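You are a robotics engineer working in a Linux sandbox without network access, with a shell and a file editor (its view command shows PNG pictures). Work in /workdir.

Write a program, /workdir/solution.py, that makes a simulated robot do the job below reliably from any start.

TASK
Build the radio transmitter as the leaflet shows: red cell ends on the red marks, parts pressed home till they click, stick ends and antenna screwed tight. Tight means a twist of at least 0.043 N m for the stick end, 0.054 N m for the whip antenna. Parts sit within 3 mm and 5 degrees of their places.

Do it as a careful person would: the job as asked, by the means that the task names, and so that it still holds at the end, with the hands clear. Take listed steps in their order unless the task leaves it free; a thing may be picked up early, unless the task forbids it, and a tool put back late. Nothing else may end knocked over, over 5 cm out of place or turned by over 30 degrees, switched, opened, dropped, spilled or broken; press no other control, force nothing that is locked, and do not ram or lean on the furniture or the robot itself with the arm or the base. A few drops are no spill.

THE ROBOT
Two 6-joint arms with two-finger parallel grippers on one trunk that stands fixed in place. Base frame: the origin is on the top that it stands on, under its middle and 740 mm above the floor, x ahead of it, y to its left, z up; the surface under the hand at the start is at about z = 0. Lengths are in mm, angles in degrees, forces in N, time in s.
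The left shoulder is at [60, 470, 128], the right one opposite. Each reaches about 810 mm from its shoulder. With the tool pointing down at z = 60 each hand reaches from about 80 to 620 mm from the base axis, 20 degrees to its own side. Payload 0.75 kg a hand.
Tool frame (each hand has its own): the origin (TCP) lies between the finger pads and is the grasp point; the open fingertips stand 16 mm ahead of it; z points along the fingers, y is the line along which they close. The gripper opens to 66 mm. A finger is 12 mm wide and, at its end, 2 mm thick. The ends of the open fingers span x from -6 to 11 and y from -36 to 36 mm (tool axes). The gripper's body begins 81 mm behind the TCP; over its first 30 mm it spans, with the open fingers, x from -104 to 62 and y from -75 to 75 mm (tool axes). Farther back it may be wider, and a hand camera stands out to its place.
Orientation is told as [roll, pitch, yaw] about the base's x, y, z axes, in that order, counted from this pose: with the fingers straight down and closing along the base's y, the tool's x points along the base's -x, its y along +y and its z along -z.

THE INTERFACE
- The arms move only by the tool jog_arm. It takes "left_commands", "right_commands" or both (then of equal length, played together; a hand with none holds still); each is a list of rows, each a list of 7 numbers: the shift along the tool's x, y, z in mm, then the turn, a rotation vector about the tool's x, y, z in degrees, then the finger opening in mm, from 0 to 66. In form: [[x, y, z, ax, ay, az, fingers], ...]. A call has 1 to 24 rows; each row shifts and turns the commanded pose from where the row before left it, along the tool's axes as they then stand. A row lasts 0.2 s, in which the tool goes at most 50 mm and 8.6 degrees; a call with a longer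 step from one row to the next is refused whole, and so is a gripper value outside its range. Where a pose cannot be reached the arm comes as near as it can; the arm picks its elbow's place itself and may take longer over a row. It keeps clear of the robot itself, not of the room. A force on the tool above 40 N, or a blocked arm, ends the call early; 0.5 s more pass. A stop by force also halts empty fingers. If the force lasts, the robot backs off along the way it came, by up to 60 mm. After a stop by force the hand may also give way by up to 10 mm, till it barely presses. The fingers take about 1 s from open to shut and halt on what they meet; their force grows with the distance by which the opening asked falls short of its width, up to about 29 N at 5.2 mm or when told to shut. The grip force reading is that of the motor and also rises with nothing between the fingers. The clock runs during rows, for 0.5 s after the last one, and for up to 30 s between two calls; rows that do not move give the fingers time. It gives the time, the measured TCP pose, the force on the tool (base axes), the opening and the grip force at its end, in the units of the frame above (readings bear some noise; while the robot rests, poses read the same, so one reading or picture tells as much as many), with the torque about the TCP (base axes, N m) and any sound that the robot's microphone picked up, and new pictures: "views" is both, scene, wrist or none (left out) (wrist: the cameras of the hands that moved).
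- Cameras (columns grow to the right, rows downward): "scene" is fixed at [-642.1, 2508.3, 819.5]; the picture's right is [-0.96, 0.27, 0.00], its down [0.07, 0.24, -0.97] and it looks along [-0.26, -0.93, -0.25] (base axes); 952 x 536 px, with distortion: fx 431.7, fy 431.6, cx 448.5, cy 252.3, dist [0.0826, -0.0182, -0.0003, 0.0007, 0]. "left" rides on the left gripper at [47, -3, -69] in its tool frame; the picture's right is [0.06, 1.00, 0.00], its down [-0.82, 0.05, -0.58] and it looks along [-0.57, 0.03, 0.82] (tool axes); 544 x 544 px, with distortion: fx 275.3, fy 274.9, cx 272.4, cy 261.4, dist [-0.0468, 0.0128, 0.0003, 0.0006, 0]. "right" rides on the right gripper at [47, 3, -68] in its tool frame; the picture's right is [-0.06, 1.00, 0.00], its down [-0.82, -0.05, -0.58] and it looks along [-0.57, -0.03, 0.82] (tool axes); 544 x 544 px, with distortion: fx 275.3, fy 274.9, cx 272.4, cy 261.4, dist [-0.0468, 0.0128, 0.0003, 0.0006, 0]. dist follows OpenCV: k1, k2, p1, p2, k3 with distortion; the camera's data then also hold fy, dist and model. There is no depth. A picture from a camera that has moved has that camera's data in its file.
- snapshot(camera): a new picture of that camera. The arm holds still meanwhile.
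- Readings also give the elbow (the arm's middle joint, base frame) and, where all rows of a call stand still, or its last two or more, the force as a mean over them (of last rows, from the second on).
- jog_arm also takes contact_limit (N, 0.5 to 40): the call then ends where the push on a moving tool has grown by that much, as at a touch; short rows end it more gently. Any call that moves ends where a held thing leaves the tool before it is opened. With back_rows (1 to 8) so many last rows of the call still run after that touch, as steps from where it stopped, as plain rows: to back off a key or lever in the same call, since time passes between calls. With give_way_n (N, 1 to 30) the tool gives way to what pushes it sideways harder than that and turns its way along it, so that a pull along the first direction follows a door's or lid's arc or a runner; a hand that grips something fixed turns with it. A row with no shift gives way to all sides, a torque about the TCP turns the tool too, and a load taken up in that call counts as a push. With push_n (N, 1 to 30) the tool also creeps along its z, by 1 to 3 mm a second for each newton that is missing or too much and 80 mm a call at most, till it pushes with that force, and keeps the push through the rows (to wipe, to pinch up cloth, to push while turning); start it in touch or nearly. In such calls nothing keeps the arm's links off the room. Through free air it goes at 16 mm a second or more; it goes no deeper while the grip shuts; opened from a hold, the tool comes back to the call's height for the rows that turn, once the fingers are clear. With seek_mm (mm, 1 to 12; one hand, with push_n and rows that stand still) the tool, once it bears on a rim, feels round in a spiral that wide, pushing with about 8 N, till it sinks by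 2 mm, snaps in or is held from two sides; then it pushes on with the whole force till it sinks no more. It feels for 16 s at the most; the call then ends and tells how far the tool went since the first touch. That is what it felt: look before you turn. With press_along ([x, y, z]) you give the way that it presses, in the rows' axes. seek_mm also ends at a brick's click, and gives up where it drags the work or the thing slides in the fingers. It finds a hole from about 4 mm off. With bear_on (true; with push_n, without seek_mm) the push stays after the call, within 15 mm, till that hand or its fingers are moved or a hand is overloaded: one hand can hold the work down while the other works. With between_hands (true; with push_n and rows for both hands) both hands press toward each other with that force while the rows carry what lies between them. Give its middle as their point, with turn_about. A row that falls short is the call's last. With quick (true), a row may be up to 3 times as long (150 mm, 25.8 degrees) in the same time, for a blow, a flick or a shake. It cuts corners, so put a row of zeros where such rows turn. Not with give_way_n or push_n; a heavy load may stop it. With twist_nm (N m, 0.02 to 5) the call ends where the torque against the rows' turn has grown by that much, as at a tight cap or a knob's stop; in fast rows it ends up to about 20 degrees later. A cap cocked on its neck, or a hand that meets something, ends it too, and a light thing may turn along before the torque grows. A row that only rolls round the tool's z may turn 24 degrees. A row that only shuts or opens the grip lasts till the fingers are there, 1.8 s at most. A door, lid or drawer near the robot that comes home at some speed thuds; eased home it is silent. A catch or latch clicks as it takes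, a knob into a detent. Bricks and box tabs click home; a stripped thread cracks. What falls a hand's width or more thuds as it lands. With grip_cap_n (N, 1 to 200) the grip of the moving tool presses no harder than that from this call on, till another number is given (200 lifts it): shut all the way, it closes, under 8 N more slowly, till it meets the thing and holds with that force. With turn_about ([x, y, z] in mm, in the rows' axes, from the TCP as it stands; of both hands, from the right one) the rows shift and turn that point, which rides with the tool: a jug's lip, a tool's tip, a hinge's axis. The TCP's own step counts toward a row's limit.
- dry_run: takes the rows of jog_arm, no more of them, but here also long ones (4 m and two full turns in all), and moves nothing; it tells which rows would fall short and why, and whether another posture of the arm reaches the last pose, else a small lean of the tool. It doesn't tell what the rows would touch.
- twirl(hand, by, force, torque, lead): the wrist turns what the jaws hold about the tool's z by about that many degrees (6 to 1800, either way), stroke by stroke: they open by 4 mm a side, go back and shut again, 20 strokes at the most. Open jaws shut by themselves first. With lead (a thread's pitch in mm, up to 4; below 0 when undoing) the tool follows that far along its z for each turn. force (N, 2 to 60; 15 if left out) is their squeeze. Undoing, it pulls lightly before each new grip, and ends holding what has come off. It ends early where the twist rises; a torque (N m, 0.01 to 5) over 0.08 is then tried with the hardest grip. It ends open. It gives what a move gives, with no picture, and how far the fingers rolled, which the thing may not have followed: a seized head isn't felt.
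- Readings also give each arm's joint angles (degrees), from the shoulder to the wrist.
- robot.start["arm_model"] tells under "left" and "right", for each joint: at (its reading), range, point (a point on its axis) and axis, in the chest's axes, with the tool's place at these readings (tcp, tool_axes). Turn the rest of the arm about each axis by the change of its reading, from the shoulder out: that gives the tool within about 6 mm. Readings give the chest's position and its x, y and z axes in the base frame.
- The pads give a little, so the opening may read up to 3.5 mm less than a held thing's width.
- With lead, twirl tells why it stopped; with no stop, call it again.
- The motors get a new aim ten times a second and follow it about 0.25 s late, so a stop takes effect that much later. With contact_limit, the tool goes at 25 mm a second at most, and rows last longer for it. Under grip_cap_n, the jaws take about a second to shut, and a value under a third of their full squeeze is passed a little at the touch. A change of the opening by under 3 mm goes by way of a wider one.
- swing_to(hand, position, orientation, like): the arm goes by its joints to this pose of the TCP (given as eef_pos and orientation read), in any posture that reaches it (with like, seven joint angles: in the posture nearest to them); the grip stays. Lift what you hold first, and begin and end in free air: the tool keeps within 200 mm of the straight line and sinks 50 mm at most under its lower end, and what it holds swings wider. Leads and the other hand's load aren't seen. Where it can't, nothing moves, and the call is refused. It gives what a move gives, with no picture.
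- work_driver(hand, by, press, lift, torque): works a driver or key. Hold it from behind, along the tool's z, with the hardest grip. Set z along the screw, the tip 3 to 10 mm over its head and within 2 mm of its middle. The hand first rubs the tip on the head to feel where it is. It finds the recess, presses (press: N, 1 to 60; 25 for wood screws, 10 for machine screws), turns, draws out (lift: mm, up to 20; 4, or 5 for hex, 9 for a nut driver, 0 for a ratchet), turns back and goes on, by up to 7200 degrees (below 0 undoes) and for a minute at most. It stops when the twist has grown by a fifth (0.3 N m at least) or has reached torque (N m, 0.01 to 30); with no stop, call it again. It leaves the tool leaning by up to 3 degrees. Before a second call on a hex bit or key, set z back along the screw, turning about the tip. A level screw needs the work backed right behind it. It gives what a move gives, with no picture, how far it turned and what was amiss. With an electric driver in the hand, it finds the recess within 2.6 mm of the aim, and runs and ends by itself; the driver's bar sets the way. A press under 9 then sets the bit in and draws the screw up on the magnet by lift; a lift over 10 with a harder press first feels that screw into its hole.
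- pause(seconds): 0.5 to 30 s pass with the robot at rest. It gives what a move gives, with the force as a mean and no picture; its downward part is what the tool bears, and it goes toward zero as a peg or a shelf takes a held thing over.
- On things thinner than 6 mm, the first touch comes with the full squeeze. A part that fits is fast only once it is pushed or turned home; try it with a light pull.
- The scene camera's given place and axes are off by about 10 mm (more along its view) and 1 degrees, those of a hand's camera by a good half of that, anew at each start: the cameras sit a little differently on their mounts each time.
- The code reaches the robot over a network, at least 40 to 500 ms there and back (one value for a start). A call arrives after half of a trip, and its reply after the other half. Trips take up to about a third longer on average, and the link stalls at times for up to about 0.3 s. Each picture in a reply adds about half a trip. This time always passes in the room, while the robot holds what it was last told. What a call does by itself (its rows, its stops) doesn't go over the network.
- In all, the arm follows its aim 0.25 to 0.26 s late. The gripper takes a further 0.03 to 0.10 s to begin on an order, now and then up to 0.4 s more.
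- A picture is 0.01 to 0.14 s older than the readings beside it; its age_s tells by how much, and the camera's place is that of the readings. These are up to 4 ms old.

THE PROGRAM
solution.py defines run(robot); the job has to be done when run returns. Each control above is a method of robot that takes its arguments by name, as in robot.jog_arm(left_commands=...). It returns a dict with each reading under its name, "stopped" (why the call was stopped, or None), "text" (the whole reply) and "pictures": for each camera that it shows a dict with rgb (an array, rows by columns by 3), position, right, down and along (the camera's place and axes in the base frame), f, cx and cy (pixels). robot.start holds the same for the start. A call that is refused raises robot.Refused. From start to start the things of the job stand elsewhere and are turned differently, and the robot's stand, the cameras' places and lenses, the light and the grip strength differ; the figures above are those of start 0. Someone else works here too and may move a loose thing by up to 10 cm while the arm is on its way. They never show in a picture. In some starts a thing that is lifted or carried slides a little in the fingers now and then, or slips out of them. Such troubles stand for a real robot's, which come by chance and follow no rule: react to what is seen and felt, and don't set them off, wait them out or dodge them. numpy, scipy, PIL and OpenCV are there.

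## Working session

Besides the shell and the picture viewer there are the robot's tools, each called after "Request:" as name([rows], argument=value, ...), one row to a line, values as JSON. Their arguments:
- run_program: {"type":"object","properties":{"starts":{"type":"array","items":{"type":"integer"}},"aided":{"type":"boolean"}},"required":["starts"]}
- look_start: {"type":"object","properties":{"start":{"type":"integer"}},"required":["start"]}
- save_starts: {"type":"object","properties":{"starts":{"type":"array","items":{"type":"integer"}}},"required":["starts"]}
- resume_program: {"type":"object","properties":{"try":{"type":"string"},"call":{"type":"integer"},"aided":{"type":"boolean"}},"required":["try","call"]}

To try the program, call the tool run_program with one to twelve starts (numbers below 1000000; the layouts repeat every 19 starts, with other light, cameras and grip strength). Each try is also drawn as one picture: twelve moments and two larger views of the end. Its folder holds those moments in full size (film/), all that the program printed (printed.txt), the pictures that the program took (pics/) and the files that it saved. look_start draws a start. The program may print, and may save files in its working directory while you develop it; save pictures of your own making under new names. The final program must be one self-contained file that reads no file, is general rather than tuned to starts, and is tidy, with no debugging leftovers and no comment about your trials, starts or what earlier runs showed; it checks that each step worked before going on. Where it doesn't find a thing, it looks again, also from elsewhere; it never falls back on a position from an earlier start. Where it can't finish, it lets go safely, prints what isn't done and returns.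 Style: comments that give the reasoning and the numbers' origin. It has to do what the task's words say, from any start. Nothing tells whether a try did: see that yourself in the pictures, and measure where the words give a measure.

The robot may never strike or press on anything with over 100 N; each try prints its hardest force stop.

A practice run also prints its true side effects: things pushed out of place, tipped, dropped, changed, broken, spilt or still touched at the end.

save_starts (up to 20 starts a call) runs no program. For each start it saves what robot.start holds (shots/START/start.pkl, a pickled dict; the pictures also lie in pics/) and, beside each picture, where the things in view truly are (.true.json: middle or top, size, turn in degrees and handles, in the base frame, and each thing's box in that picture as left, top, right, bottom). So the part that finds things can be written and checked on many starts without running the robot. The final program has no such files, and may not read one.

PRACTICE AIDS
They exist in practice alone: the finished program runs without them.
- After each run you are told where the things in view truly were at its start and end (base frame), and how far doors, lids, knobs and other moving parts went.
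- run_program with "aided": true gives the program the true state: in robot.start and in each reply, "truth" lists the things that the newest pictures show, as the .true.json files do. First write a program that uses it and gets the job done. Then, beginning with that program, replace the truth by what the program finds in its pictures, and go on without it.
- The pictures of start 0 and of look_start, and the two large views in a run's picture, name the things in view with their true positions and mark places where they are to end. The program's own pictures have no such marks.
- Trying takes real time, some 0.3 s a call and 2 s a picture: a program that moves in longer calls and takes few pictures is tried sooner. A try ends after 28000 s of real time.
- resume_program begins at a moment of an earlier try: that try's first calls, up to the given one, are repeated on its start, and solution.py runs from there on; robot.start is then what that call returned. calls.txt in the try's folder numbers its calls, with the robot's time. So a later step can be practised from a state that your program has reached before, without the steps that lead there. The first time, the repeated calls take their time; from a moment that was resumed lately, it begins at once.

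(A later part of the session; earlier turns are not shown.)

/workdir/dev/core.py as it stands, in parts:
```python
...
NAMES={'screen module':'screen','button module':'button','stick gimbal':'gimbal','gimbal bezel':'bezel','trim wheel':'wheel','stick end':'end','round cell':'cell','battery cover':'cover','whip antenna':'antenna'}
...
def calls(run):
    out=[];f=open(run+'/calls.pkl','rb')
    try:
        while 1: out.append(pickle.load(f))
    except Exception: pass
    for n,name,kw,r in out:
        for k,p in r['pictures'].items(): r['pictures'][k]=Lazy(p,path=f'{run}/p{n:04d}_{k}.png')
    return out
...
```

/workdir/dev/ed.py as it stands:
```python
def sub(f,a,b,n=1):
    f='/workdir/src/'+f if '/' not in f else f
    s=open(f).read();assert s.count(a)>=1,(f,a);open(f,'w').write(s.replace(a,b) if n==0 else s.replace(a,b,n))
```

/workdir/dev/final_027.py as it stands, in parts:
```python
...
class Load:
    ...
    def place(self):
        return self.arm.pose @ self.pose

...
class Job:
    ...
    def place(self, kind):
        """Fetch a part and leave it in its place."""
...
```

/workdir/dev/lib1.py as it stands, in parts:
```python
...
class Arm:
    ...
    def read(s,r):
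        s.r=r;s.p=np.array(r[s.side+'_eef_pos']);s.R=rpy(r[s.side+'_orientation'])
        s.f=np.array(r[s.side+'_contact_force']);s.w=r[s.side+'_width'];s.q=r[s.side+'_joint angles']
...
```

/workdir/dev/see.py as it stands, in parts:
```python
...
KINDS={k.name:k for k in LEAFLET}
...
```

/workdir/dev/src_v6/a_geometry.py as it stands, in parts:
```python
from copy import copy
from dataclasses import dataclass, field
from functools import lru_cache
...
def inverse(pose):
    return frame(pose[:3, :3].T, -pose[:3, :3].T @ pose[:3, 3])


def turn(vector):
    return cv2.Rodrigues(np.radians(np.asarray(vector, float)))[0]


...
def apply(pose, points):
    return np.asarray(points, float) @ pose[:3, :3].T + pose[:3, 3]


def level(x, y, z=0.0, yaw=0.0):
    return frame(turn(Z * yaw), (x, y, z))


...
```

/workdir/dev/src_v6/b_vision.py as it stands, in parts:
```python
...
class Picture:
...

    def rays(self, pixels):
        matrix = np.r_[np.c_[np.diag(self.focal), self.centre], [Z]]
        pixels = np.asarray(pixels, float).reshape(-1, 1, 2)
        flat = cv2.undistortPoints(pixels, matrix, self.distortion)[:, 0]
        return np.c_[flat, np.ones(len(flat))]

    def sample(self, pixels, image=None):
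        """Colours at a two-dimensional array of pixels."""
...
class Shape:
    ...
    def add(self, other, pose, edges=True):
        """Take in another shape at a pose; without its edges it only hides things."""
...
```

View /workdir/tmp/m.png

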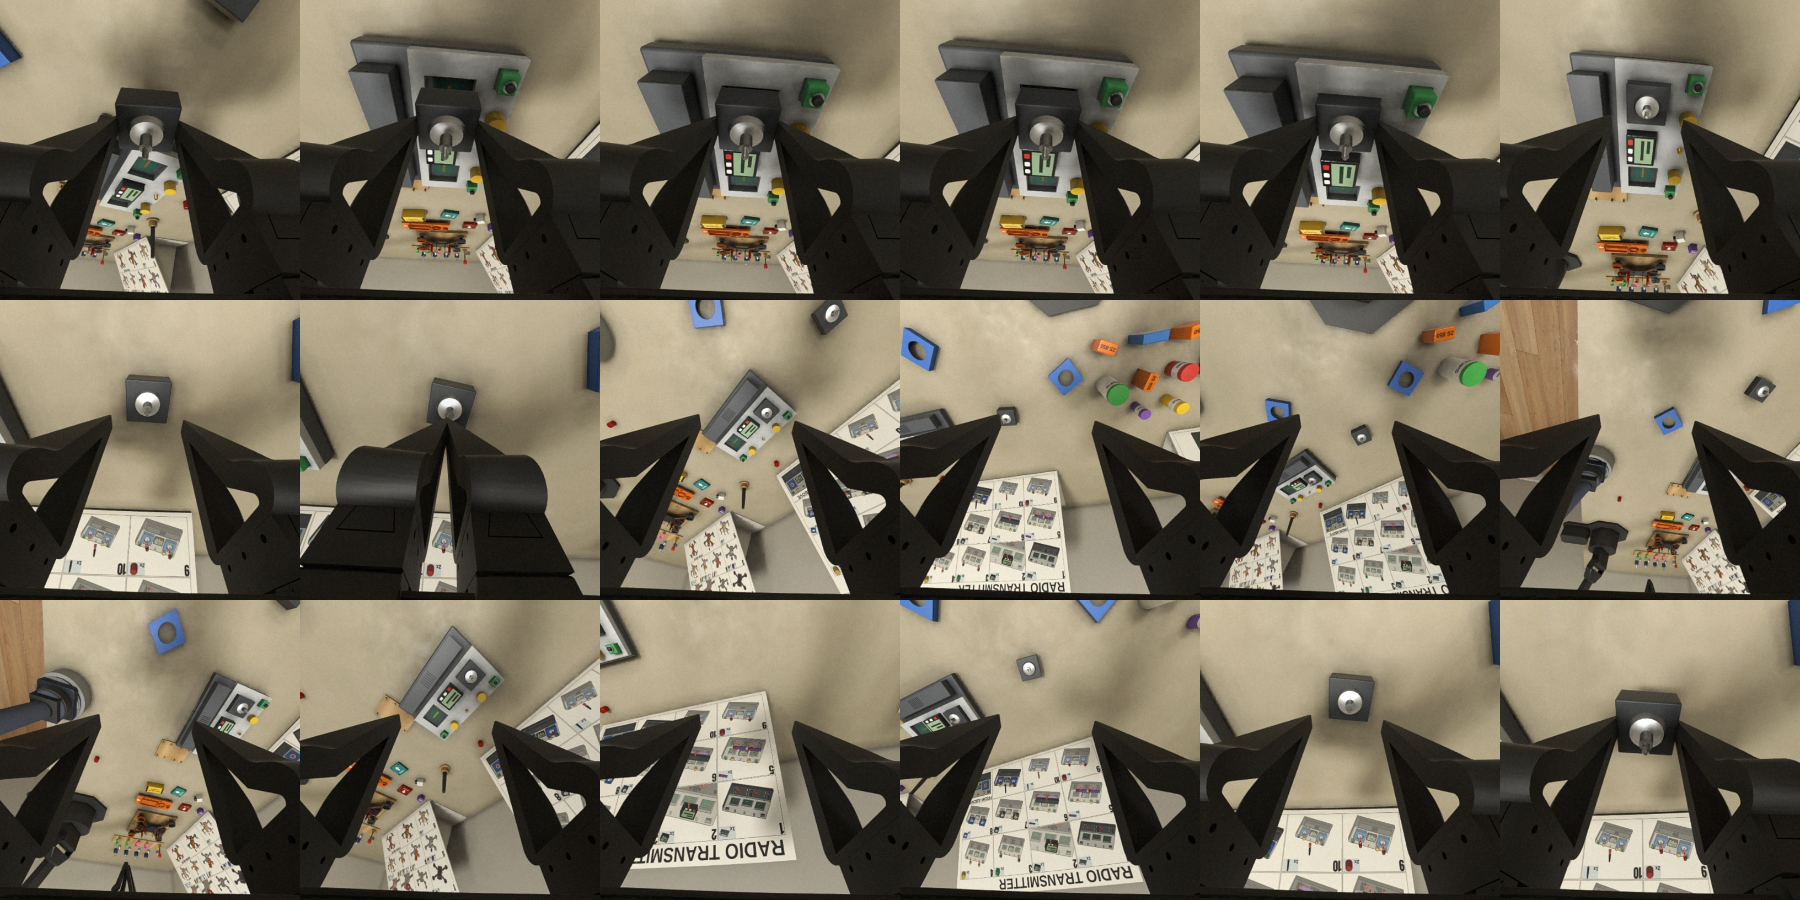

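```bash
cd /workdir && python - <<'P'
import glob,re,numpy as np
for f in sorted(glob.glob('runs/02[0-8]*/log.txt')):
    kind=None;first=False;ent=False
    for l in open(f):
        if ' PLAN ' in l: kind=l.split('PLAN ')[1].split(' [')[0];first=True;k=0
        if 'sink to' in l: k=99
        m=re.search(r'held ([\d.]+) [\d.]+ change \[(.*?)\] vs ideal \[(.*?)\]',l)
        if m and kind:
            c=np.array(m[2].split(),float);k+=1
            if k<50 and np.linalg.norm(c[:3])>3.2 and float(m[1])>.45: print(f[5:16],l.split()[0],kind,'look',k,m[1],c)
P
```

```text
022_start38 [73 button look 4 0.64 [-0.5   3.81 -0.65 10.57  0.95  0.43]
022_start38 [102 button look 18 0.73 [  0.29  -3.37   1.28 -10.46  -0.69  -1.  ]
022_start39 [73 button look 3 0.74 [-2.39  0.18  2.62 -0.12  2.5   0.35]
022_start39 [86 button look 10 0.66 [ 2.51 -0.08 -2.81  0.36 -1.72  0.05]
022_start39 [108 button look 5 0.68 [-5.44  0.48 -1.69  0.96 18.85 -0.62]
022_start39 [111 button look 6 0.74 [  4.35  -0.31   3.71  -0.88 -19.36   0.73]
022_start39 [233 cover look 6 0.56 [-4.37 -0.15  6.33 -0.04  3.57  0.69]
022_start39 [235 cover look 7 0.76 [ 7.88 -0.03 -5.45  0.03 -2.47 -0.54]
022_start40 [53 screen look 2 0.82 [-0.6  -0.16 -6.74 -0.36  2.7  -0.02]
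022_start41 [53 screen look 2 0.84 [-0.01 -0.44 -4.51 -1.98  0.06 -0.04]
022_start42 [206 cover look 6 0.47 [ 5.67  0.01  6.88 -0.25  0.1  -0.1 ]
022_start45 [92 button look 4 0.66 [ 3.5   0.79  4.01  0.85 -4.48  0.5 ]
022_start45 [96 button look 6 0.56 [ 5.24  0.68  6.21  0.14 -5.43  0.33]
022_start45 [98 button look 7 0.49 [-6.13 -0.49 -6.68  0.39  4.45 -0.29]
022_start45 [99 button look 8 0.63 [ 2.99  0.35  3.49  0.06 -2.99  0.16]
022_start45 [100 button look 9 0.61 [ 3.93 -0.04  4.59 -0.24 -2.53 -0.13]
022_start45 [103 button look 10 0.58 [  4.44  -0.29  -5.07  -0.02 -18.75   0.52]
022_start45 [105 button look 11 0.80 [-13.91  -0.42   0.91  -0.95  26.2   -1.29]
024_start48 [213 cover look 2 0.87 [ 3.9   0.05 -2.79 -0.   -0.41 -0.11]
024_start48 [214 cover look 3 0.86 [ 3.44 -0.08 -2.44  0.   -0.32 -0.16]
024_start48 [215 cover look 4 0.85 [ 3.42 -0.09 -2.42 -0.04 -0.36 -0.15]
024_start48 [216 cover look 5 0.85 [ 3.52 -0.05 -2.5  -0.01 -0.28 -0.13]
024_start48 [387 stick end look 2 0.70 [ 7.87 -4.54  9.19 -5.44 -9.42  0.01]
024_start48 [390 stick end look 5 0.67 [  5.78  -3.82 -14.99   3.28   5.58  -0.23]
024_start49 [157 cell look 1 0.75 [ 3.1  -0.02  4.21 -0.   -6.08 -0.21]
024_start55 [246 bezel look 2 0.72 [-0.05 -0.2  -4.14 -2.12 -0.03  0.1 ]
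024_start64 [397 stick end look 1 0.98 [-2.56 -1.42  3.87 -0.05  0.04  0.01]
026_start61 [338 stick end look 1 1.00 [-2.51  0.09  2.89  0.12  2.78 -0.04]
026_start67 [55 screen look 2 0.84 [ 0.23  0.02 -5.4  -0.05 -0.41 -0.1 ]
026_start70 [289 gimbal look 2 0.73 [ 0.34  0.02 -3.78  0.09 -2.1   0.05]
028_start10 [230 gimbal look 2 0.66 [ 0.04  3.36 -0.17  5.95  0.04  0.  ]
028_start10 [232 gimbal look 4 0.68 [-0.02 -2.42 -2.65 -3.16  0.02  0.11]
```

```bash
cd /workdir/dev && cat > slips2.py <<'P'
from see import *
for run,n0,nm in (('022_start43',174,'round cell'),('026_start60',218,'stick gimbal'),('026_start70',170,'round cell'),('026_start70',195,'round cell')):
    C=calls('/workdir/runs/'+run);print(run)
    for n,name,kw,r in C[n0-3:n0+22]:
        T=[(np.round(t['centre']).tolist(),t['yaw'],t.get('tilt')) for t in r.get('truth') or [] if t['name']==nm]
        if T or n<=n0: print('  ',n,r['clock'],r['right_eef_pos'],r['right_width'],T if r['pictures'] else '',r.get('stopped') or '')
    print([ (np.round(t['centre']).tolist()) for c in C[:n0] for t in c[3].get('truth') or [] if 'case' in t['name']][-1])
P
python slips2.py | cut -c1-200 | awk 'NF>7 || /start/' | head -70
```

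```text
022_start43
   174 509.1 [146.0, -50.9, 57.7] 0.0 [([231.0, -207.0, 9.0], 46.0, 0), ([102.0, 97.0, 9.0], -166.0, 147)] stopped in row 7 (right hand): the held thing left the tool; the commanded pose is now the me
   177 517.4 [261.8, -374.7, 202.8] 0.0 [([231.0, -207.0, 9.0], 46.0, 0), ([86.0, 160.0, 9.0], -166.0, 96)] 
   178 521.5 [262.1, -374.5, 203.8] 0.0 [([231.0, -207.0, 9.0], 46.0, 0), ([86.0, 160.0, 9.0], -166.0, 96)] 
   179 524.4 [262.2, -374.5, 204.3] 0.0 [([231.0, -207.0, 9.0], 46.0, 0), ([86.0, 160.0, 9.0], -166.0, 96)] 
   180 527.9 [262.3, -374.6, 204.7] 0.0 [([231.0, -207.0, 9.0], 46.0, 0), ([86.0, 160.0, 9.0], -166.0, 96)] 
   181 531.0 [262.3, -374.6, 205.1] 0.0 [([231.0, -207.0, 9.0], 46.0, 0), ([86.0, 160.0, 9.0], -166.0, 96)] 
   182 533.9 [262.4, -374.7, 205.4] 0.0 [([231.0, -207.0, 9.0], 46.0, 0), ([86.0, 160.0, 9.0], -166.0, 96)] 
   183 537.6 [262.3, -374.7, 205.7] 0.0 [([231.0, -207.0, 9.0], 46.0, 0), ([86.0, 160.0, 9.0], -166.0, 96)] 
   184 540.5 [262.3, -374.7, 205.8] 0.0 [([231.0, -207.0, 9.0], 46.0, 0), ([86.0, 160.0, 9.0], -166.0, 96)] 
   186 545.6 [245.3, -419.1, 261.6] 65.9 [([231.0, -207.0, 9.0], 46.0, 0), ([86.0, 160.0, 9.0], -166.0, 96)] 
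   187 548.4 [187.0, -363.0, 260.4] 65.9 [([231.0, -207.0, 9.0], 46.0, 0), ([86.0, 160.0, 9.0], -166.0, 96)] 
   188 551.9 [92.6, -280.0, 259.3] 65.9 [([231.0, -207.0, 9.0], 46.0, 0), ([86.0, 160.0, 9.0], -166.0, 96)] 
   189 555.0 [156.4, -110.1, 260.1] 65.9 [([231.0, -207.0, 9.0], 46.0, 0), ([86.0, 160.0, 9.0], -166.0, 96)] 
   190 557.9 [326.6, -93.5, 262.1] 65.9 [([231.0, -207.0, 9.0], 46.0, 0), ([86.0, 160.0, 9.0], -166.0, 96)] 
   191 561.6 [485.7, -355.4, 260.3] 65.9 [([231.0, -207.0, 9.0], 46.0, 0), ([86.0, 160.0, 9.0], -166.0, 96)] 
   192 564.5 [346.8, -335.4, 260.8] 65.9 [([231.0, -207.0, 9.0], 46.0, 0), ([86.0, 160.0, 9.0], -166.0, 96)] 
   195 584.6 [260.8, -376.3, 199.5] 65.9 [([231.0, -207.0, 9.0], 46.0, 0), ([86.0, 160.0, 9.0], -166.0, 96)] 
026_start60
   217 513.7 [214.6, 80.2, 73.2] 38.9 [([212.0, 81.0, 69.0], 157.0, 0), ([290.0, 183.0, 23.0], 62.0, 0)] 
   218 516.2 [340.0, -12.7, 125.8] 0.0 [([215.0, 77.0, 23.0], 158.0, 0), ([290.0, 183.0, 23.0], 62.0, 0)] stopped in row 9 (right hand): the held thing left the tool; the commanded pose is now the mea
   221 524.0 [266.8, -378.9, 199.3] 0.0 [([215.0, 77.0, 23.0], 158.0, 0), ([290.0, 183.0, 23.0], 62.0, 0)] 
   222 528.3 [266.4, -379.3, 199.2] 0.0 [([215.0, 77.0, 23.0], 158.0, 0), ([290.0, 183.0, 23.0], 62.0, 0)] 
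   223 531.0 [266.2, -379.5, 199.3] 0.0 [([215.0, 77.0, 23.0], 158.0, 0), ([290.0, 183.0, 23.0], 62.0, 0)] 
   224 534.3 [266.0, -379.7, 199.4] 0.0 [([215.0, 77.0, 23.0], 158.0, 0), ([290.0, 183.0, 23.0], 62.0, 0)] 
   225 537.2 [265.9, -379.8, 199.4] 0.0 [([215.0, 77.0, 23.0], 158.0, 0), ([290.0, 183.0, 23.0], 62.0, 0)] 
   226 540.0 [265.8, -379.9, 199.5] 0.0 [([215.0, 77.0, 23.0], 158.0, 0), ([290.0, 183.0, 23.0], 62.0, 0)] 
   227 543.5 [265.7, -380.0, 199.6] 0.0 [([215.0, 77.0, 23.0], 158.0, 0), ([290.0, 183.0, 23.0], 62.0, 0)] 
   228 546.2 [265.8, -380.0, 199.9] 0.0 [([215.0, 77.0, 23.0], 158.0, 0), ([290.0, 183.0, 23.0], 62.0, 0)] 
   230 551.0 [252.8, -423.9, 261.6] 65.7 [([215.0, 77.0, 23.0], 158.0, 0), ([290.0, 183.0, 23.0], 62.0, 0)] 
   231 553.8 [195.2, -363.3, 258.8] 65.7 [([215.0, 77.0, 23.0], 158.0, 0), ([290.0, 183.0, 23.0], 62.0, 0)] 
   232 557.1 [100.2, -275.9, 257.0] 65.7 [([215.0, 77.0, 23.0], 158.0, 0), ([290.0, 183.0, 23.0], 62.0, 0)] 
   233 560.0 [162.3, -103.2, 256.7] 65.7 [([215.0, 77.0, 23.0], 158.0, 0), ([290.0, 183.0, 23.0], 62.0, 0)] 
   234 562.7 [328.8, -87.7, 259.2] 65.7 [([215.0, 77.0, 23.0], 158.0, 0), ([290.0, 183.0, 23.0], 62.0, 0)] 
   235 566.0 [493.9, -354.1, 259.6] 65.7 [([215.0, 77.0, 23.0], 158.0, 0), ([290.0, 183.0, 23.0], 62.0, 0)] 
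   236 568.8 [352.7, -336.9, 260.4] 65.7 [([215.0, 77.0, 23.0], 158.0, 0), ([290.0, 183.0, 23.0], 62.0, 0)] 
   237 577.0 [218.0, 75.1, 73.8] 49.7 [([215.0, 77.0, 23.0], 158.0, 0), ([290.0, 183.0, 23.0], 62.0, 0)] 
026_start70
   169 391.5 [123.9, -108.3, 60.8] 16.2 [([284.0, -41.0, 30.0], -89.0, 0), ([126.0, -121.0, 51.0], 66.0, 1)] 
   170 394.1 [159.1, -76.3, 114.8] 0.0  stopped in row 9 (right hand): the held thing left the tool; the commanded pose is now the measured one
   173 401.0 [274.9, -372.9, 200.7] 0.0 [([284.0, -41.0, 30.0], -89.0, 0), ([161.0, -115.0, 9.0], 53.0, 177)] 
   174 405.1 [274.9, -372.9, 201.6] 0.0 [([284.0, -41.0, 30.0], -89.0, 0), ([161.0, -115.0, 9.0], 53.0, 177)] 
   175 407.7 [275.0, -372.9, 202.0] 0.0 [([284.0, -41.0, 30.0], -89.0, 0), ([161.0, -115.0, 9.0], 53.0, 177)] 
   176 410.9 [275.5, -372.9, 202.4] 0.0 [([284.0, -41.0, 30.0], -89.0, 0), ([161.0, -115.0, 9.0], 53.0, 177)] 
   177 413.5 [275.5, -372.9, 202.6] 0.0 [([284.0, -41.0, 30.0], -89.0, 0), ([161.0, -115.0, 9.0], 53.0, 177)] 
   178 416.1 [275.5, -372.9, 202.8] 0.0 [([284.0, -41.0, 30.0], -89.0, 0), ([161.0, -115.0, 9.0], 53.0, 177)] 
   179 419.6 [275.1, -372.9, 203.3] 0.0 [([284.0, -41.0, 30.0], -89.0, 0), ([161.0, -115.0, 9.0], 53.0, 177)] 
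   180 422.2 [275.0, -372.9, 203.4] 0.0 [([284.0, -41.0, 30.0], -89.0, 0), ([161.0, -115.0, 9.0], 53.0, 177)] 
   182 426.9 [258.8, -419.3, 258.9] 65.7 [([284.0, -41.0, 30.0], -89.0, 0), ([161.0, -115.0, 9.0], 53.0, 177)] 
   183 429.5 [203.1, -355.2, 261.9] 65.7 [([284.0, -41.0, 30.0], -89.0, 0), ([161.0, -115.0, 9.0], 53.0, 177)] 
   184 432.7 [97.4, -263.6, 261.2] 65.7 [([284.0, -41.0, 30.0], -89.0, 0), ([161.0, -115.0, 9.0], 53.0, 177)] 
   185 435.5 [158.4, -94.2, 259.2] 65.7 [([284.0, -41.0, 30.0], -89.0, 0), ([161.0, -115.0, 9.0], 53.0, 177)] 
   186 438.1 [330.8, -73.8, 259.4] 65.7 [([284.0, -41.0, 30.0], -89.0, 0), ([161.0, -115.0, 9.0], 53.0, 177)] 
   187 441.6 [499.6, -347.4, 259.1] 65.7 [([284.0, -41.0, 30.0], -89.0, 0), ([161.0, -115.0, 9.0], 53.0, 177)] 
   188 444.2 [364.6, -326.9, 261.2] 65.7 [([284.0, -41.0, 30.0], -89.0, 0), ([161.0, -115.0, 9.0], 53.0, 177)] 
   189 460.6 [160.0, -103.6, 59.7] 27.8 [([284.0, -41.0, 30.0], -89.0, 0), ([161.0, -115.0, 9.0], 53.0, 177)] 
026_start70
   195 471.4 [159.8, -103.4, 58.8] 0.0 [([284.0, -41.0, 30.0], -89.0, 0), ([174.0, -126.0, 9.0], 52.0, 50)] stopped in row 9 (right hand): the held thing left the tool; the commanded pose is now the m
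   198 478.0 [277.0, -373.0, 201.3] 0.0 [([284.0, -41.0, 30.0], -89.0, 0), ([174.0, -126.0, 9.0], 52.0, 50)] 
   199 482.0 [277.4, -372.8, 202.4] 0.0 [([284.0, -41.0, 30.0], -89.0, 0), ([174.0, -126.0, 9.0], 52.0, 50)] 
   200 484.6 [277.6, -372.8, 202.8] 0.0 [([284.0, -41.0, 30.0], -89.0, 0), ([174.0, -126.0, 9.0], 52.0, 50)] 
   201 487.8 [277.5, -373.1, 203.1] 0.0 [([284.0, -41.0, 30.0], -89.0, 0), ([174.0, -126.0, 9.0], 52.0, 50)] 
   202 490.4 [277.5, -373.2, 203.4] 0.0 [([284.0, -41.0, 30.0], -89.0, 0), ([174.0, -126.0, 9.0], 52.0, 50)] 
   203 493.0 [277.5, -373.2, 203.6] 0.0 [([284.0, -41.0, 30.0], -89.0, 0), ([174.0, -126.0, 9.0], 52.0, 50)] 
   204 496.2 [277.5, -373.0, 204.1] 0.0 [([284.0, -41.0, 30.0], -89.0, 0), ([174.0, -126.0, 9.0], 52.0, 50)] 
   205 498.8 [277.5, -373.1, 204.2] 0.0 [([284.0, -41.0, 30.0], -89.0, 0), ([174.0, -126.0, 9.0], 52.0, 50)] 
   207 503.5 [263.4, -420.2, 261.7] 66.0 [([284.0, -41.0, 30.0], -89.0, 0), ([174.0, -126.0, 9.0], 52.0, 50)] 
   208 506.1 [203.8, -353.4, 260.9] 66.0 [([284.0, -41.0, 30.0], -89.0, 0), ([174.0, -126.0, 9.0], 52.0, 50)] 
   209 509.4 [97.1, -263.2, 257.0] 66.0 [([284.0, -41.0, 30.0], -89.0, 0), ([174.0, -126.0, 9.0], 52.0, 50)] 
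   210 512.2 [158.2, -93.6, 259.5] 66.0 [([284.0, -41.0, 30.0], -89.0, 0), ([174.0, -126.0, 9.0], 52.0, 50)] 
```

```bash
cd /workdir/dev && cat > blk.py <<'P'
from see import *
import re
for run in sorted(glob.glob('/workdir/runs/02[4-8]*')):
    try: L=open(run+'/log.txt').read().split('\n')
    except Exception: continue
    C=None
    for i,l in enumerate(L):
        if 'BLOCKED' in l:
            C=C or {c[0]:c for c in calls(run)}
            n=int(l.split()[0][1:]);kind=l.split('BLOCKED ')[1].rsplit(' ',1)[0]
            so=[np.array(re.search(r'offset \[(.*)\]',x)[1].split(),float) for x in L[max(0,i-14):i] if 'seen offset' in x]
            plan=[x for x in L[:i] if ' PLAN ' in x][-1].split(']',2)[2]
            T=C[n][3].get('truth') or [];c=[t for t in T if 'case' in t['name']];tr=None
            if c:
                P=level(*c[0]['centre'][:2],0,c[0]['yaw'])@level(0,-6);K=KINDS[kind]
                q=[apply(inverse(P),t['centre']) for t in T if NAMES.get(t['name'],'x') in kind]
                q=[np.r_[p[:2]-s,p[2]] for p in q for s in K.sites if np.hypot(*(p[:2]-s))<12]
                tr=max(q,key=lambda p:p[2]) if q else None
            print(run[-11:],n,kind,plan[:22],'hi',l.split()[-1],'seen',so[-1],'true',tr)
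P
python blk.py
```

```text
024_start48 159 cell  right 180 0 0.04  [ 4 hi 30.96 seen [-0.01  1.18 30.77  0.31  0.25 -0.29] true [-0.54  2.   39.  ]
024_start48 165 cell  right 180 0 0.04  [ 4 hi 30.68 seen [ 0.03  0.09 30.59 -0.    0.16  0.16] true [ 0.51  1.06 39.  ]
024_start48 278 bezel  left 180 -10 6.20  [- hi 40.15 seen [ 0.48 -0.47 39.79 -0.3   0.49  0.09] true [ 0.34  1.1  48.  ]
024_start51 157 cell  right 180 0 0.06  [ 4 hi 27.50 seen [ 0.49  0.4  27.23 -0.15 -0.42  0.1 ] true [-0.  0. 35.]
024_start51 164 cell  right 180 0 0.06  [ 4 hi 32.97 seen [-1.21  0.74 27.18 -0.03 10.2  -0.39] true [-0.  0. 36.]
024_start51 190 cell  right 0 0 1.21  [-40. hi 29.17 seen [-0.16  0.78 28.91  0.31  0.36  0.08] true [-0.  1. 38.]
024_start51 225 cover  right 0 0 0.00  [  0. hi 31.33 seen [ 0.2  -0.23 27.46 -0.34 -2.69 -0.39] true [ 4.  0. 38.]
024_start51 232 cover  right 0 0 0.00  [  0. hi 30.11 seen [ 2.12  0.2  29.37 -0.38 -0.46  0.06] true [ 1.  0. 40.]
024_start51 238 cover  right 0 0 0.00  [  0. hi 30.38 seen [ 2.33 -0.19 27.03 -0.31 -2.33 -0.32] true [ 2.  0. 37.]
024_start51 247 cover  right 0 0 0.00  [  0. hi 31.21 seen [ 0.61 -0.17 27.73 -0.08 -2.46 -0.26] true [ 3.  1. 38.]
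024_start51 253 cover  right 0 0 0.00  [  0. hi 31.06 seen [-0.05  0.26 30.92  0.02  0.1  -0.13] true [ 4.  0. 42.]
024_start51 258 cover  right 0 0 0.00  [  0. hi 32.67 seen [ 0.18 -0.22 32.44  0.03 -0.16  0.19] true [ 4.  1. 44.]
024_start51 266 cover  right 0 0 0.00  [  0. hi 32.66 seen [ 2.13 -0.49 31.17 -0.3  -1.01  0.17] true [ 2.  1. 42.]
024_start51 476 stick end  left 330 0 0.01  [-56 hi 66.76 seen [ 1.3   0.25 66.66  0.34 -0.47 -0.25] true [ 0.58  1.07 74.  ]
024_start52 136 wheel  right 30 -20 4.59  [4 hi 36.89 seen [ 0.16 -0.1  36.84 -0.   -0.29 -0.14] true [-0.18  0.11 45.  ]
024_start52 284 stick end  left 330 -10 2.55  [5 hi 64.63 seen [ 0.37  0.16 64.59  0.03 -0.28 -0.04] true [ 0.31  0.32 72.  ]
024_start53 154 cell  right 180 0 0.16  [ 4 hi 32.84 seen [ 0.21 -1.25 32.67 -0.5   0.16 -0.1 ] true [-1.09 -1.11 41.  ]
024_start53 161 cell  right 180 0 0.16  [ 4 hi 30.79 seen [ 0.19 -0.83 30.68 -0.49 -0.07  0.01] true [-0.7  -0.18 39.  ]
024_start53 216 cover  left 180 -10 1.13  [  hi 32.22 seen [-0.59 -0.8  28.38 -0.37  2.67 -0.06] true [-4.7   1.11 40.  ]
024_start53 222 cover  left 180 -10 1.13  [  hi 31.17 seen [-0.   -0.46 30.93 -0.42  0.09 -0.2 ] true [-4.7   1.11 43.  ]
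024_start53 231 cover  left 180 -10 1.13  [  hi 32.30 seen [-1.35 -0.79 26.06 -0.37  4.38  0.2 ] true [-3.78  0.72 38.  ]
024_start53 238 cover  left 180 -10 1.13  [  hi 31.67 seen [ 0.04 -0.44 29.75 -0.27  1.31  0.29] true [-3.78  0.72 41.  ]
024_start53 244 cover  left 180 -10 1.13  [  hi 32.67 seen [ 0.6   0.92 32.6  -0.14  0.03 -0.28] true [-4.17 -0.2  44.  ]
024_start53 251 cover  left 180 -10 1.13  [  hi 32.17 seen [ 0.25 -0.82 32.   -0.21 -0.08  0.26] true [-4.31  2.03 44.  ]
024_start53 258 cover  left 180 -10 1.13  [  hi 32.16 seen [-0.99 -0.84 26.2  -0.63  4.12  0.03] true [-3.78  0.72 38.  ]
024_start53 300 cover  left 180 -10 1.13  [  hi 32.58 seen [ 1.09 -0.62 25.61 -0.2  -4.93 -0.08] true [ 2.92  1.13 38.  ]
024_start53 309 cover  left 180 -10 1.13  [  hi 30.72 seen [-0.01 -1.   24.92 -0.4  -4.06 -0.3 ] true [ 2.53  0.21 38.  ]
024_start54 184 cover  right 0 0 0.06  [  0. hi 31.75 seen [ 0.84  0.78 31.33  0.09 -0.29  0.15] true [-3.9   0.78 44.  ]
024_start54 190 cover  right 0 0 0.06  [  0. hi 30.83 seen [ 1.26  0.79 30.11  0.18 -0.48  0.15] true [-2.92  0.57 42.  ]
024_start54 197 cover  right 0 0 0.06  [  0. hi 31.01 seen [-0.24  0.3  30.38  0.37 -0.38  0.19] true [-5.09  0.01 43.  ]
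024_start54 203 cover  right 0 0 0.06  [  0. hi 32.24 seen [ 1.19  0.54 29.3   0.17 -2.06 -0.21] true [-2.92  0.57 41.  ]
024_start54 208 cover  right 0 0 0.06  [  0. hi 30.91 seen [-0.14  0.76 30.62  0.28 -0.16  0.12] true [-3.9   0.78 42.  ]
024_start54 215 cover  right 0 0 0.06  [  0. hi 32.01 seen [ 1.19  0.47 28.67  0.43 -2.3  -0.07] true [-2.92  0.57 40.  ]
024_start54 220 cover  right 0 0 0.06  [  0. hi 30.82 seen [ 0.23  0.12 30.04  0.28 -0.5  -0.15] true [-2.92  0.57 41.  ]
024_start55 250 bezel  right 90 -20 6.39  [5 hi 38.50 seen [-0.16 -0.11 38.38  0.25 -0.03  0.02] true [ 0.43 -1.05 47.  ]
024_start55 257 bezel  right 90 -20 6.39  [5 hi 41.86 seen [ 2.36  1.31 41.49  0.43 -0.38 -0.11] true [-0.82  1.85 50.  ]
024_start55 264 bezel  right 90 -20 6.39  [5 hi 39.09 seen [-1.13 -0.19 38.97  0.21  0.04 -0.09] true [ 0.52 -2.04 47.  ]
024_start56 203 cover  left 180 0 0.63  [  0 hi 32.56 seen [-0.36  0.35 28.97  0.21  2.52 -0.03] true [ 3.64  1.1  40.  ]
024_start56 209 cover  left 180 0 0.63  [  0 hi 32.76 seen [-1.18  0.21 28.41  0.13  3.07  0.17] true [ 2.64  1.06 39.  ]
024_start56 214 cover  left 180 0 0.63  [  0 hi 30.93 seen [ 0.69  0.46 30.58  0.29  0.2  -0.03] true [ 4.64  1.13 42.  ]
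024_start56 221 cover  left 180 0 0.63  [  0 hi 33.17 seen [-1.44  0.21 26.82  0.22  4.48  0.24] true [ 2.64  1.06 38.  ]
024_start56 228 cover  left 180 0 0.63  [  0 hi 32.87 seen [-0.9   0.41 26.86  0.24  4.24  0.22] true [ 3.67  0.1  38.  ]
024_start56 237 cover  left 180 0 0.63  [  0 hi 32.56 seen [-0.58  0.52 26.85  0.26  4.01  0.16] true [ 3.67  0.1  38.  ]
024_start56 244 cover  left 180 0 0.63  [  0 hi 32.57 seen [-0.43  0.54 30.87  0.31  1.15  0.  ] true [ 3.67  0.1  42.  ]
024_start57 146 wheel  right 30 -20 5.31  [- hi 36.75 seen [ 0.58 -0.21 36.72  0.   -0.2   0.21] true [-1.  1. 44.]
024_start57 151 wheel  right 30 -20 5.31  [- hi 39.08 seen [ 0.64  0.94 38.97  0.26 -0.5  -0.18] true [-2.  0. 46.]
024_start64 236 cover  left 180 0 0.01  [  0 hi 32.45 seen [-1.42 -1.98 32.09 -0.15  0.23  0.21] true [ 1.41  2.01 44.  ]
024_start65 211 cover  left 180 0 0.01  [  0 hi 31.76 seen [-1.57 -0.82 31.1  -0.24  0.43  0.29] true [-2.82  1.04 43.  ]
024_start65 216 cover  left 180 0 0.01  [  0 hi 31.88 seen [-0.15  0.24 31.76 -0.14  0.06  0.01] true [-3.84  0.06 44.  ]
024_start65 221 cover  left 180 0 0.01  [  0 hi 32.69 seen [-1.14  0.11 30.73 -0.42  1.32  0.08] true [-2.84  0.04 42.  ]
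024_start65 228 cover  left 180 0 0.01  [  0 hi 31.83 seen [-2.53 -0.63 31.18 -0.01  0.46 -0.06] true [-1.82  1.02 43.  ]
024_start65 234 cover  left 180 0 0.01  [  0 hi 31.58 seen [-0.72 -0.52 30.77 -0.2   0.54  0.2 ] true [-3.84  0.06 42.  ]
024_start65 240 cover  left 180 0 0.01  [  0 hi 33.08 seen [-1.95 -0.89 32.54 -0.23 -0.35  0.45] true [-1.82  1.02 44.  ]
024_start65 246 cover  left 180 0 0.01  [  0 hi 32.60 seen [ 0.32  0.16 32.3  -0.11  0.2   0.05] true [-4.84  0.08 44.  ]
024_start65 317 gimbal  left 270 0 2.23  [56. hi 30.09 seen [-0.54 -0.87 29.85 -0.3   0.36 -0.  ] true [ 0.18  0.02 52.  ]
024_start65 355 bezel  left 0 0 9.57  [56. 1 hi 41.66 seen [ 1.21 -1.71 41.22 -0.49 -0.48 -0.09] true [ 2.  2. 49.]
026_start59 264 cover  left 180 0 9.97  [  0 hi 33.44 seen [-2.01  0.08 33.23 -0.23  0.11  0.01] true [ 1.84  0.02 44.  ]
026_start59 515 antenna  right 30 -10 1.96  [  hi 38.74 seen [-0.08 -0.11 38.62  0.44 -0.61  0.08] true [ 1.18 -0.93 82.  ]
026_start59 522 antenna  right 30 -10 1.96  [  hi 42.35 seen [ 1.32  0.36 42.19  0.6  -0.79  0.17] true [ 0.15  0.04 85.  ]
026_start59 529 antenna  right 30 -10 1.96  [  hi 38.64 seen [-0.05 -0.36 38.53  0.44 -0.6   0.36] true [ 1.15  0.07 82.  ]
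026_start61 345 stick end  right 0 -30 9.19  [-5 hi 69.03 seen [ 1.57 -0.04 68.87  0.46 -0.79  0.07] true [-3.22  1.97 74.  ]
026_start62 148 cell  right 180 0 0.03  [ 4 hi 30.57 seen [ 0.15  0.34 29.65  0.08  1.6   0.2 ] true [-0.06 -0.27 38.  ]
026_start62 260 bezel  left 270 -10 5.75  [- hi 36.89 seen [ 0.36 -0.38 36.87 -0.04  0.02 -0.18] true [ 0.95  0.69 45.  ]
026_start63 149 cell  right 180 0 0.01  [ 4 hi 27.38 seen [ 0.05  0.14 25.9   0.17  2.57  0.28] true [ 0.17  0.29 34.  ]
026_start63 156 cell  right 180 0 0.01  [ 4 hi 33.33 seen [-0.95  0.11 27.19  0.1  10.79  0.32] true [ 0.17  0.29 35.  ]
026_start63 292 stick end  right 90 0 0.48  [56. hi 67.70 seen [ 0.43 -1.16 67.64  0.17 -0.4   0.11] true [ 2.2   0.99 75.  ]
026_start67 155 cell  right 180 0 0.04  [ 4 hi 27.66 seen [ 0.28  0.01 27.54  0.01  0.19  0.23] true [-0.43  0.   35.  ]
026_start67 162 cell  right 180 0 0.04  [ 4 hi 30.89 seen [-0.37  0.85 27.48  0.18  5.98 -0.06] true [-0.43  0.   36.  ]
026_start70 227 cell  right 0 0 1.17  [-40. hi 28.47 seen [-0.2   0.16 28.31  0.21  0.21  0.02] true [ 0.15 -0.31 37.  ]
026_start72 195 cell  right 180 -20 6.46  [ hi 34.66 seen [-2.09 -1.03 29.21 -0.41  9.5  -0.28] true [-1.32 -0.73 37.  ]
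026_start75 261 bezel  left 180 -10 5.79  [5 hi 39.45 seen [-0.4   0.17 39.28  0.12 -0.25  0.06] true [-1.49  0.87 48.  ]
026_start75 285 bezel  left 0 -10 8.67  [-56 hi 39.64 seen [-1.28  0.7  39.49  0.2   0.11  0.02] true [-1.65  1.   48.  ]
026_start76 145 wheel  right 30 -30 9.00  [- hi 38.59 seen [ 0.11 -0.13 38.56  0.07 -0.16 -0.04] true [ 1.  0. 46.]
026_start76 227 gimbal  left 270 0 1.76  [56. hi 29.31 seen [ 0.46 -0.78 29.03 -0.39 -0.4  -0.18] true [-0.17 -0.02 52.  ]
```

```bash
cd /workdir/dev && python - <<'P'
from ed import sub
# ---- geometry
sub('a_geometry.py','''from copy import copy
''','''"""Build the radio transmitter from its kit, in the order of its leaflet.

The arms' readings are off by several mm and degrees, far more than the parts' play, so the hand
cameras lead.  Models of the parts' edges are fitted to their pictures:

1. Views of the fingers and of the case give each camera's mount and each arm's errors.
2. A survey from above finds the loose parts and whatever else is in the way.
3. Each part is measured from close by and gripped.  It is measured again in the fingers, in one
   picture with the case, and let down into its place.  If no grasp serves for both taking and
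   placing it, it is set down on the way and gripped anew.
4. Clips are pressed until they are heard to snap.  Screwed parts are turned until the twist
   stops the hand in two grips running.

When a step fails, the hands are freed, everything is looked at afresh and the step is tried again.
"""
from copy import copy
''')
sub('a_geometry.py','''def turn(vector):
''','''def turn(vector):
    """The rotation matrix of a rotation vector."""
''')
sub('a_geometry.py','''def level(x, y, z=0.0, yaw=0.0):
''','''def level(x, y, z=0.0, yaw=0.0):
    """A pose that is turned about the vertical alone."""
''')
# ---- vision
sub('b_vision.py','''    def rays(self, pixels):
        matrix = np.r_[np.c_[np.diag(self.focal), self.centre], [Z]]
        pixels = np.asarray(pixels, float).reshape(-1, 1, 2)
        flat = cv2.undistortPoints(pixels, matrix, self.distortion)[:, 0]
        return np.c_[flat, np.ones(len(flat))]

''','')
P
cd ..; grep -n "rays(" src/*.py dev/*.py | head; python - <<'P'
import ast,re
s=open('/workdir/dev/final_027.py').read();t=ast.parse(s)
names=set()
for n in ast.walk(t):
    if isinstance(n,(ast.FunctionDef,ast.ClassDef)): names.add(n.name)
    if isinstance(n,ast.Name) and isinstance(n.ctx,ast.Store): names.add(n.id)
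    if isinstance(n,ast.Attribute) and isinstance(n.ctx,ast.Store): names.add(n.attr)
    if isinstance(n,ast.alias): names.add(n.name)
used=set()
for n in ast.walk(t):
    if isinstance(n,ast.Name) and isinstance(n.ctx,ast.Load): used.add(n.id)
    if isinstance(n,ast.Attribute) and isinstance(n.ctx,ast.Load): used.add(n.attr)
print(sorted(names-used))
for f in ast.walk(t):
    if isinstance(f,ast.FunctionDef):
        st={n.id for n in ast.walk(f) if isinstance(n,ast.Name) and isinstance(n.ctx,ast.Store)}|{a.arg for a in f.args.args}
        ld={n.id for n in ast.walk(f) if isinstance(n,ast.Name) and isinstance(n.ctx,ast.Load)}
        if st-ld-{'_','self'}: print(f.name,st-ld-{'_','self'})
P
```

```text
src/b_vision.py:95:        return np.stack(np.broadcast_arrays(*(np.asarray(v, float) for v in vectors)), 1)
dev/final_027.py:145:    def rays(self, pixels):
dev/final_027.py:202:        return np.stack(np.broadcast_arrays(*(np.asarray(v, float) for v in vectors)), 1)
dev/fing1.py:14:            d=inv(T)[:3,:3]@pic.rays([[u,v]])[0];out.append(round(float(np.degrees(np.arctan2(-d[0],d[2]))),1))
dev/vis0.py:28:    def rays(s,uv):
['_', '__init__', '__post_init__', 'attempt', 'numpy', 'stroke']
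enter {'attempt'}
screw {'stroke'}
```

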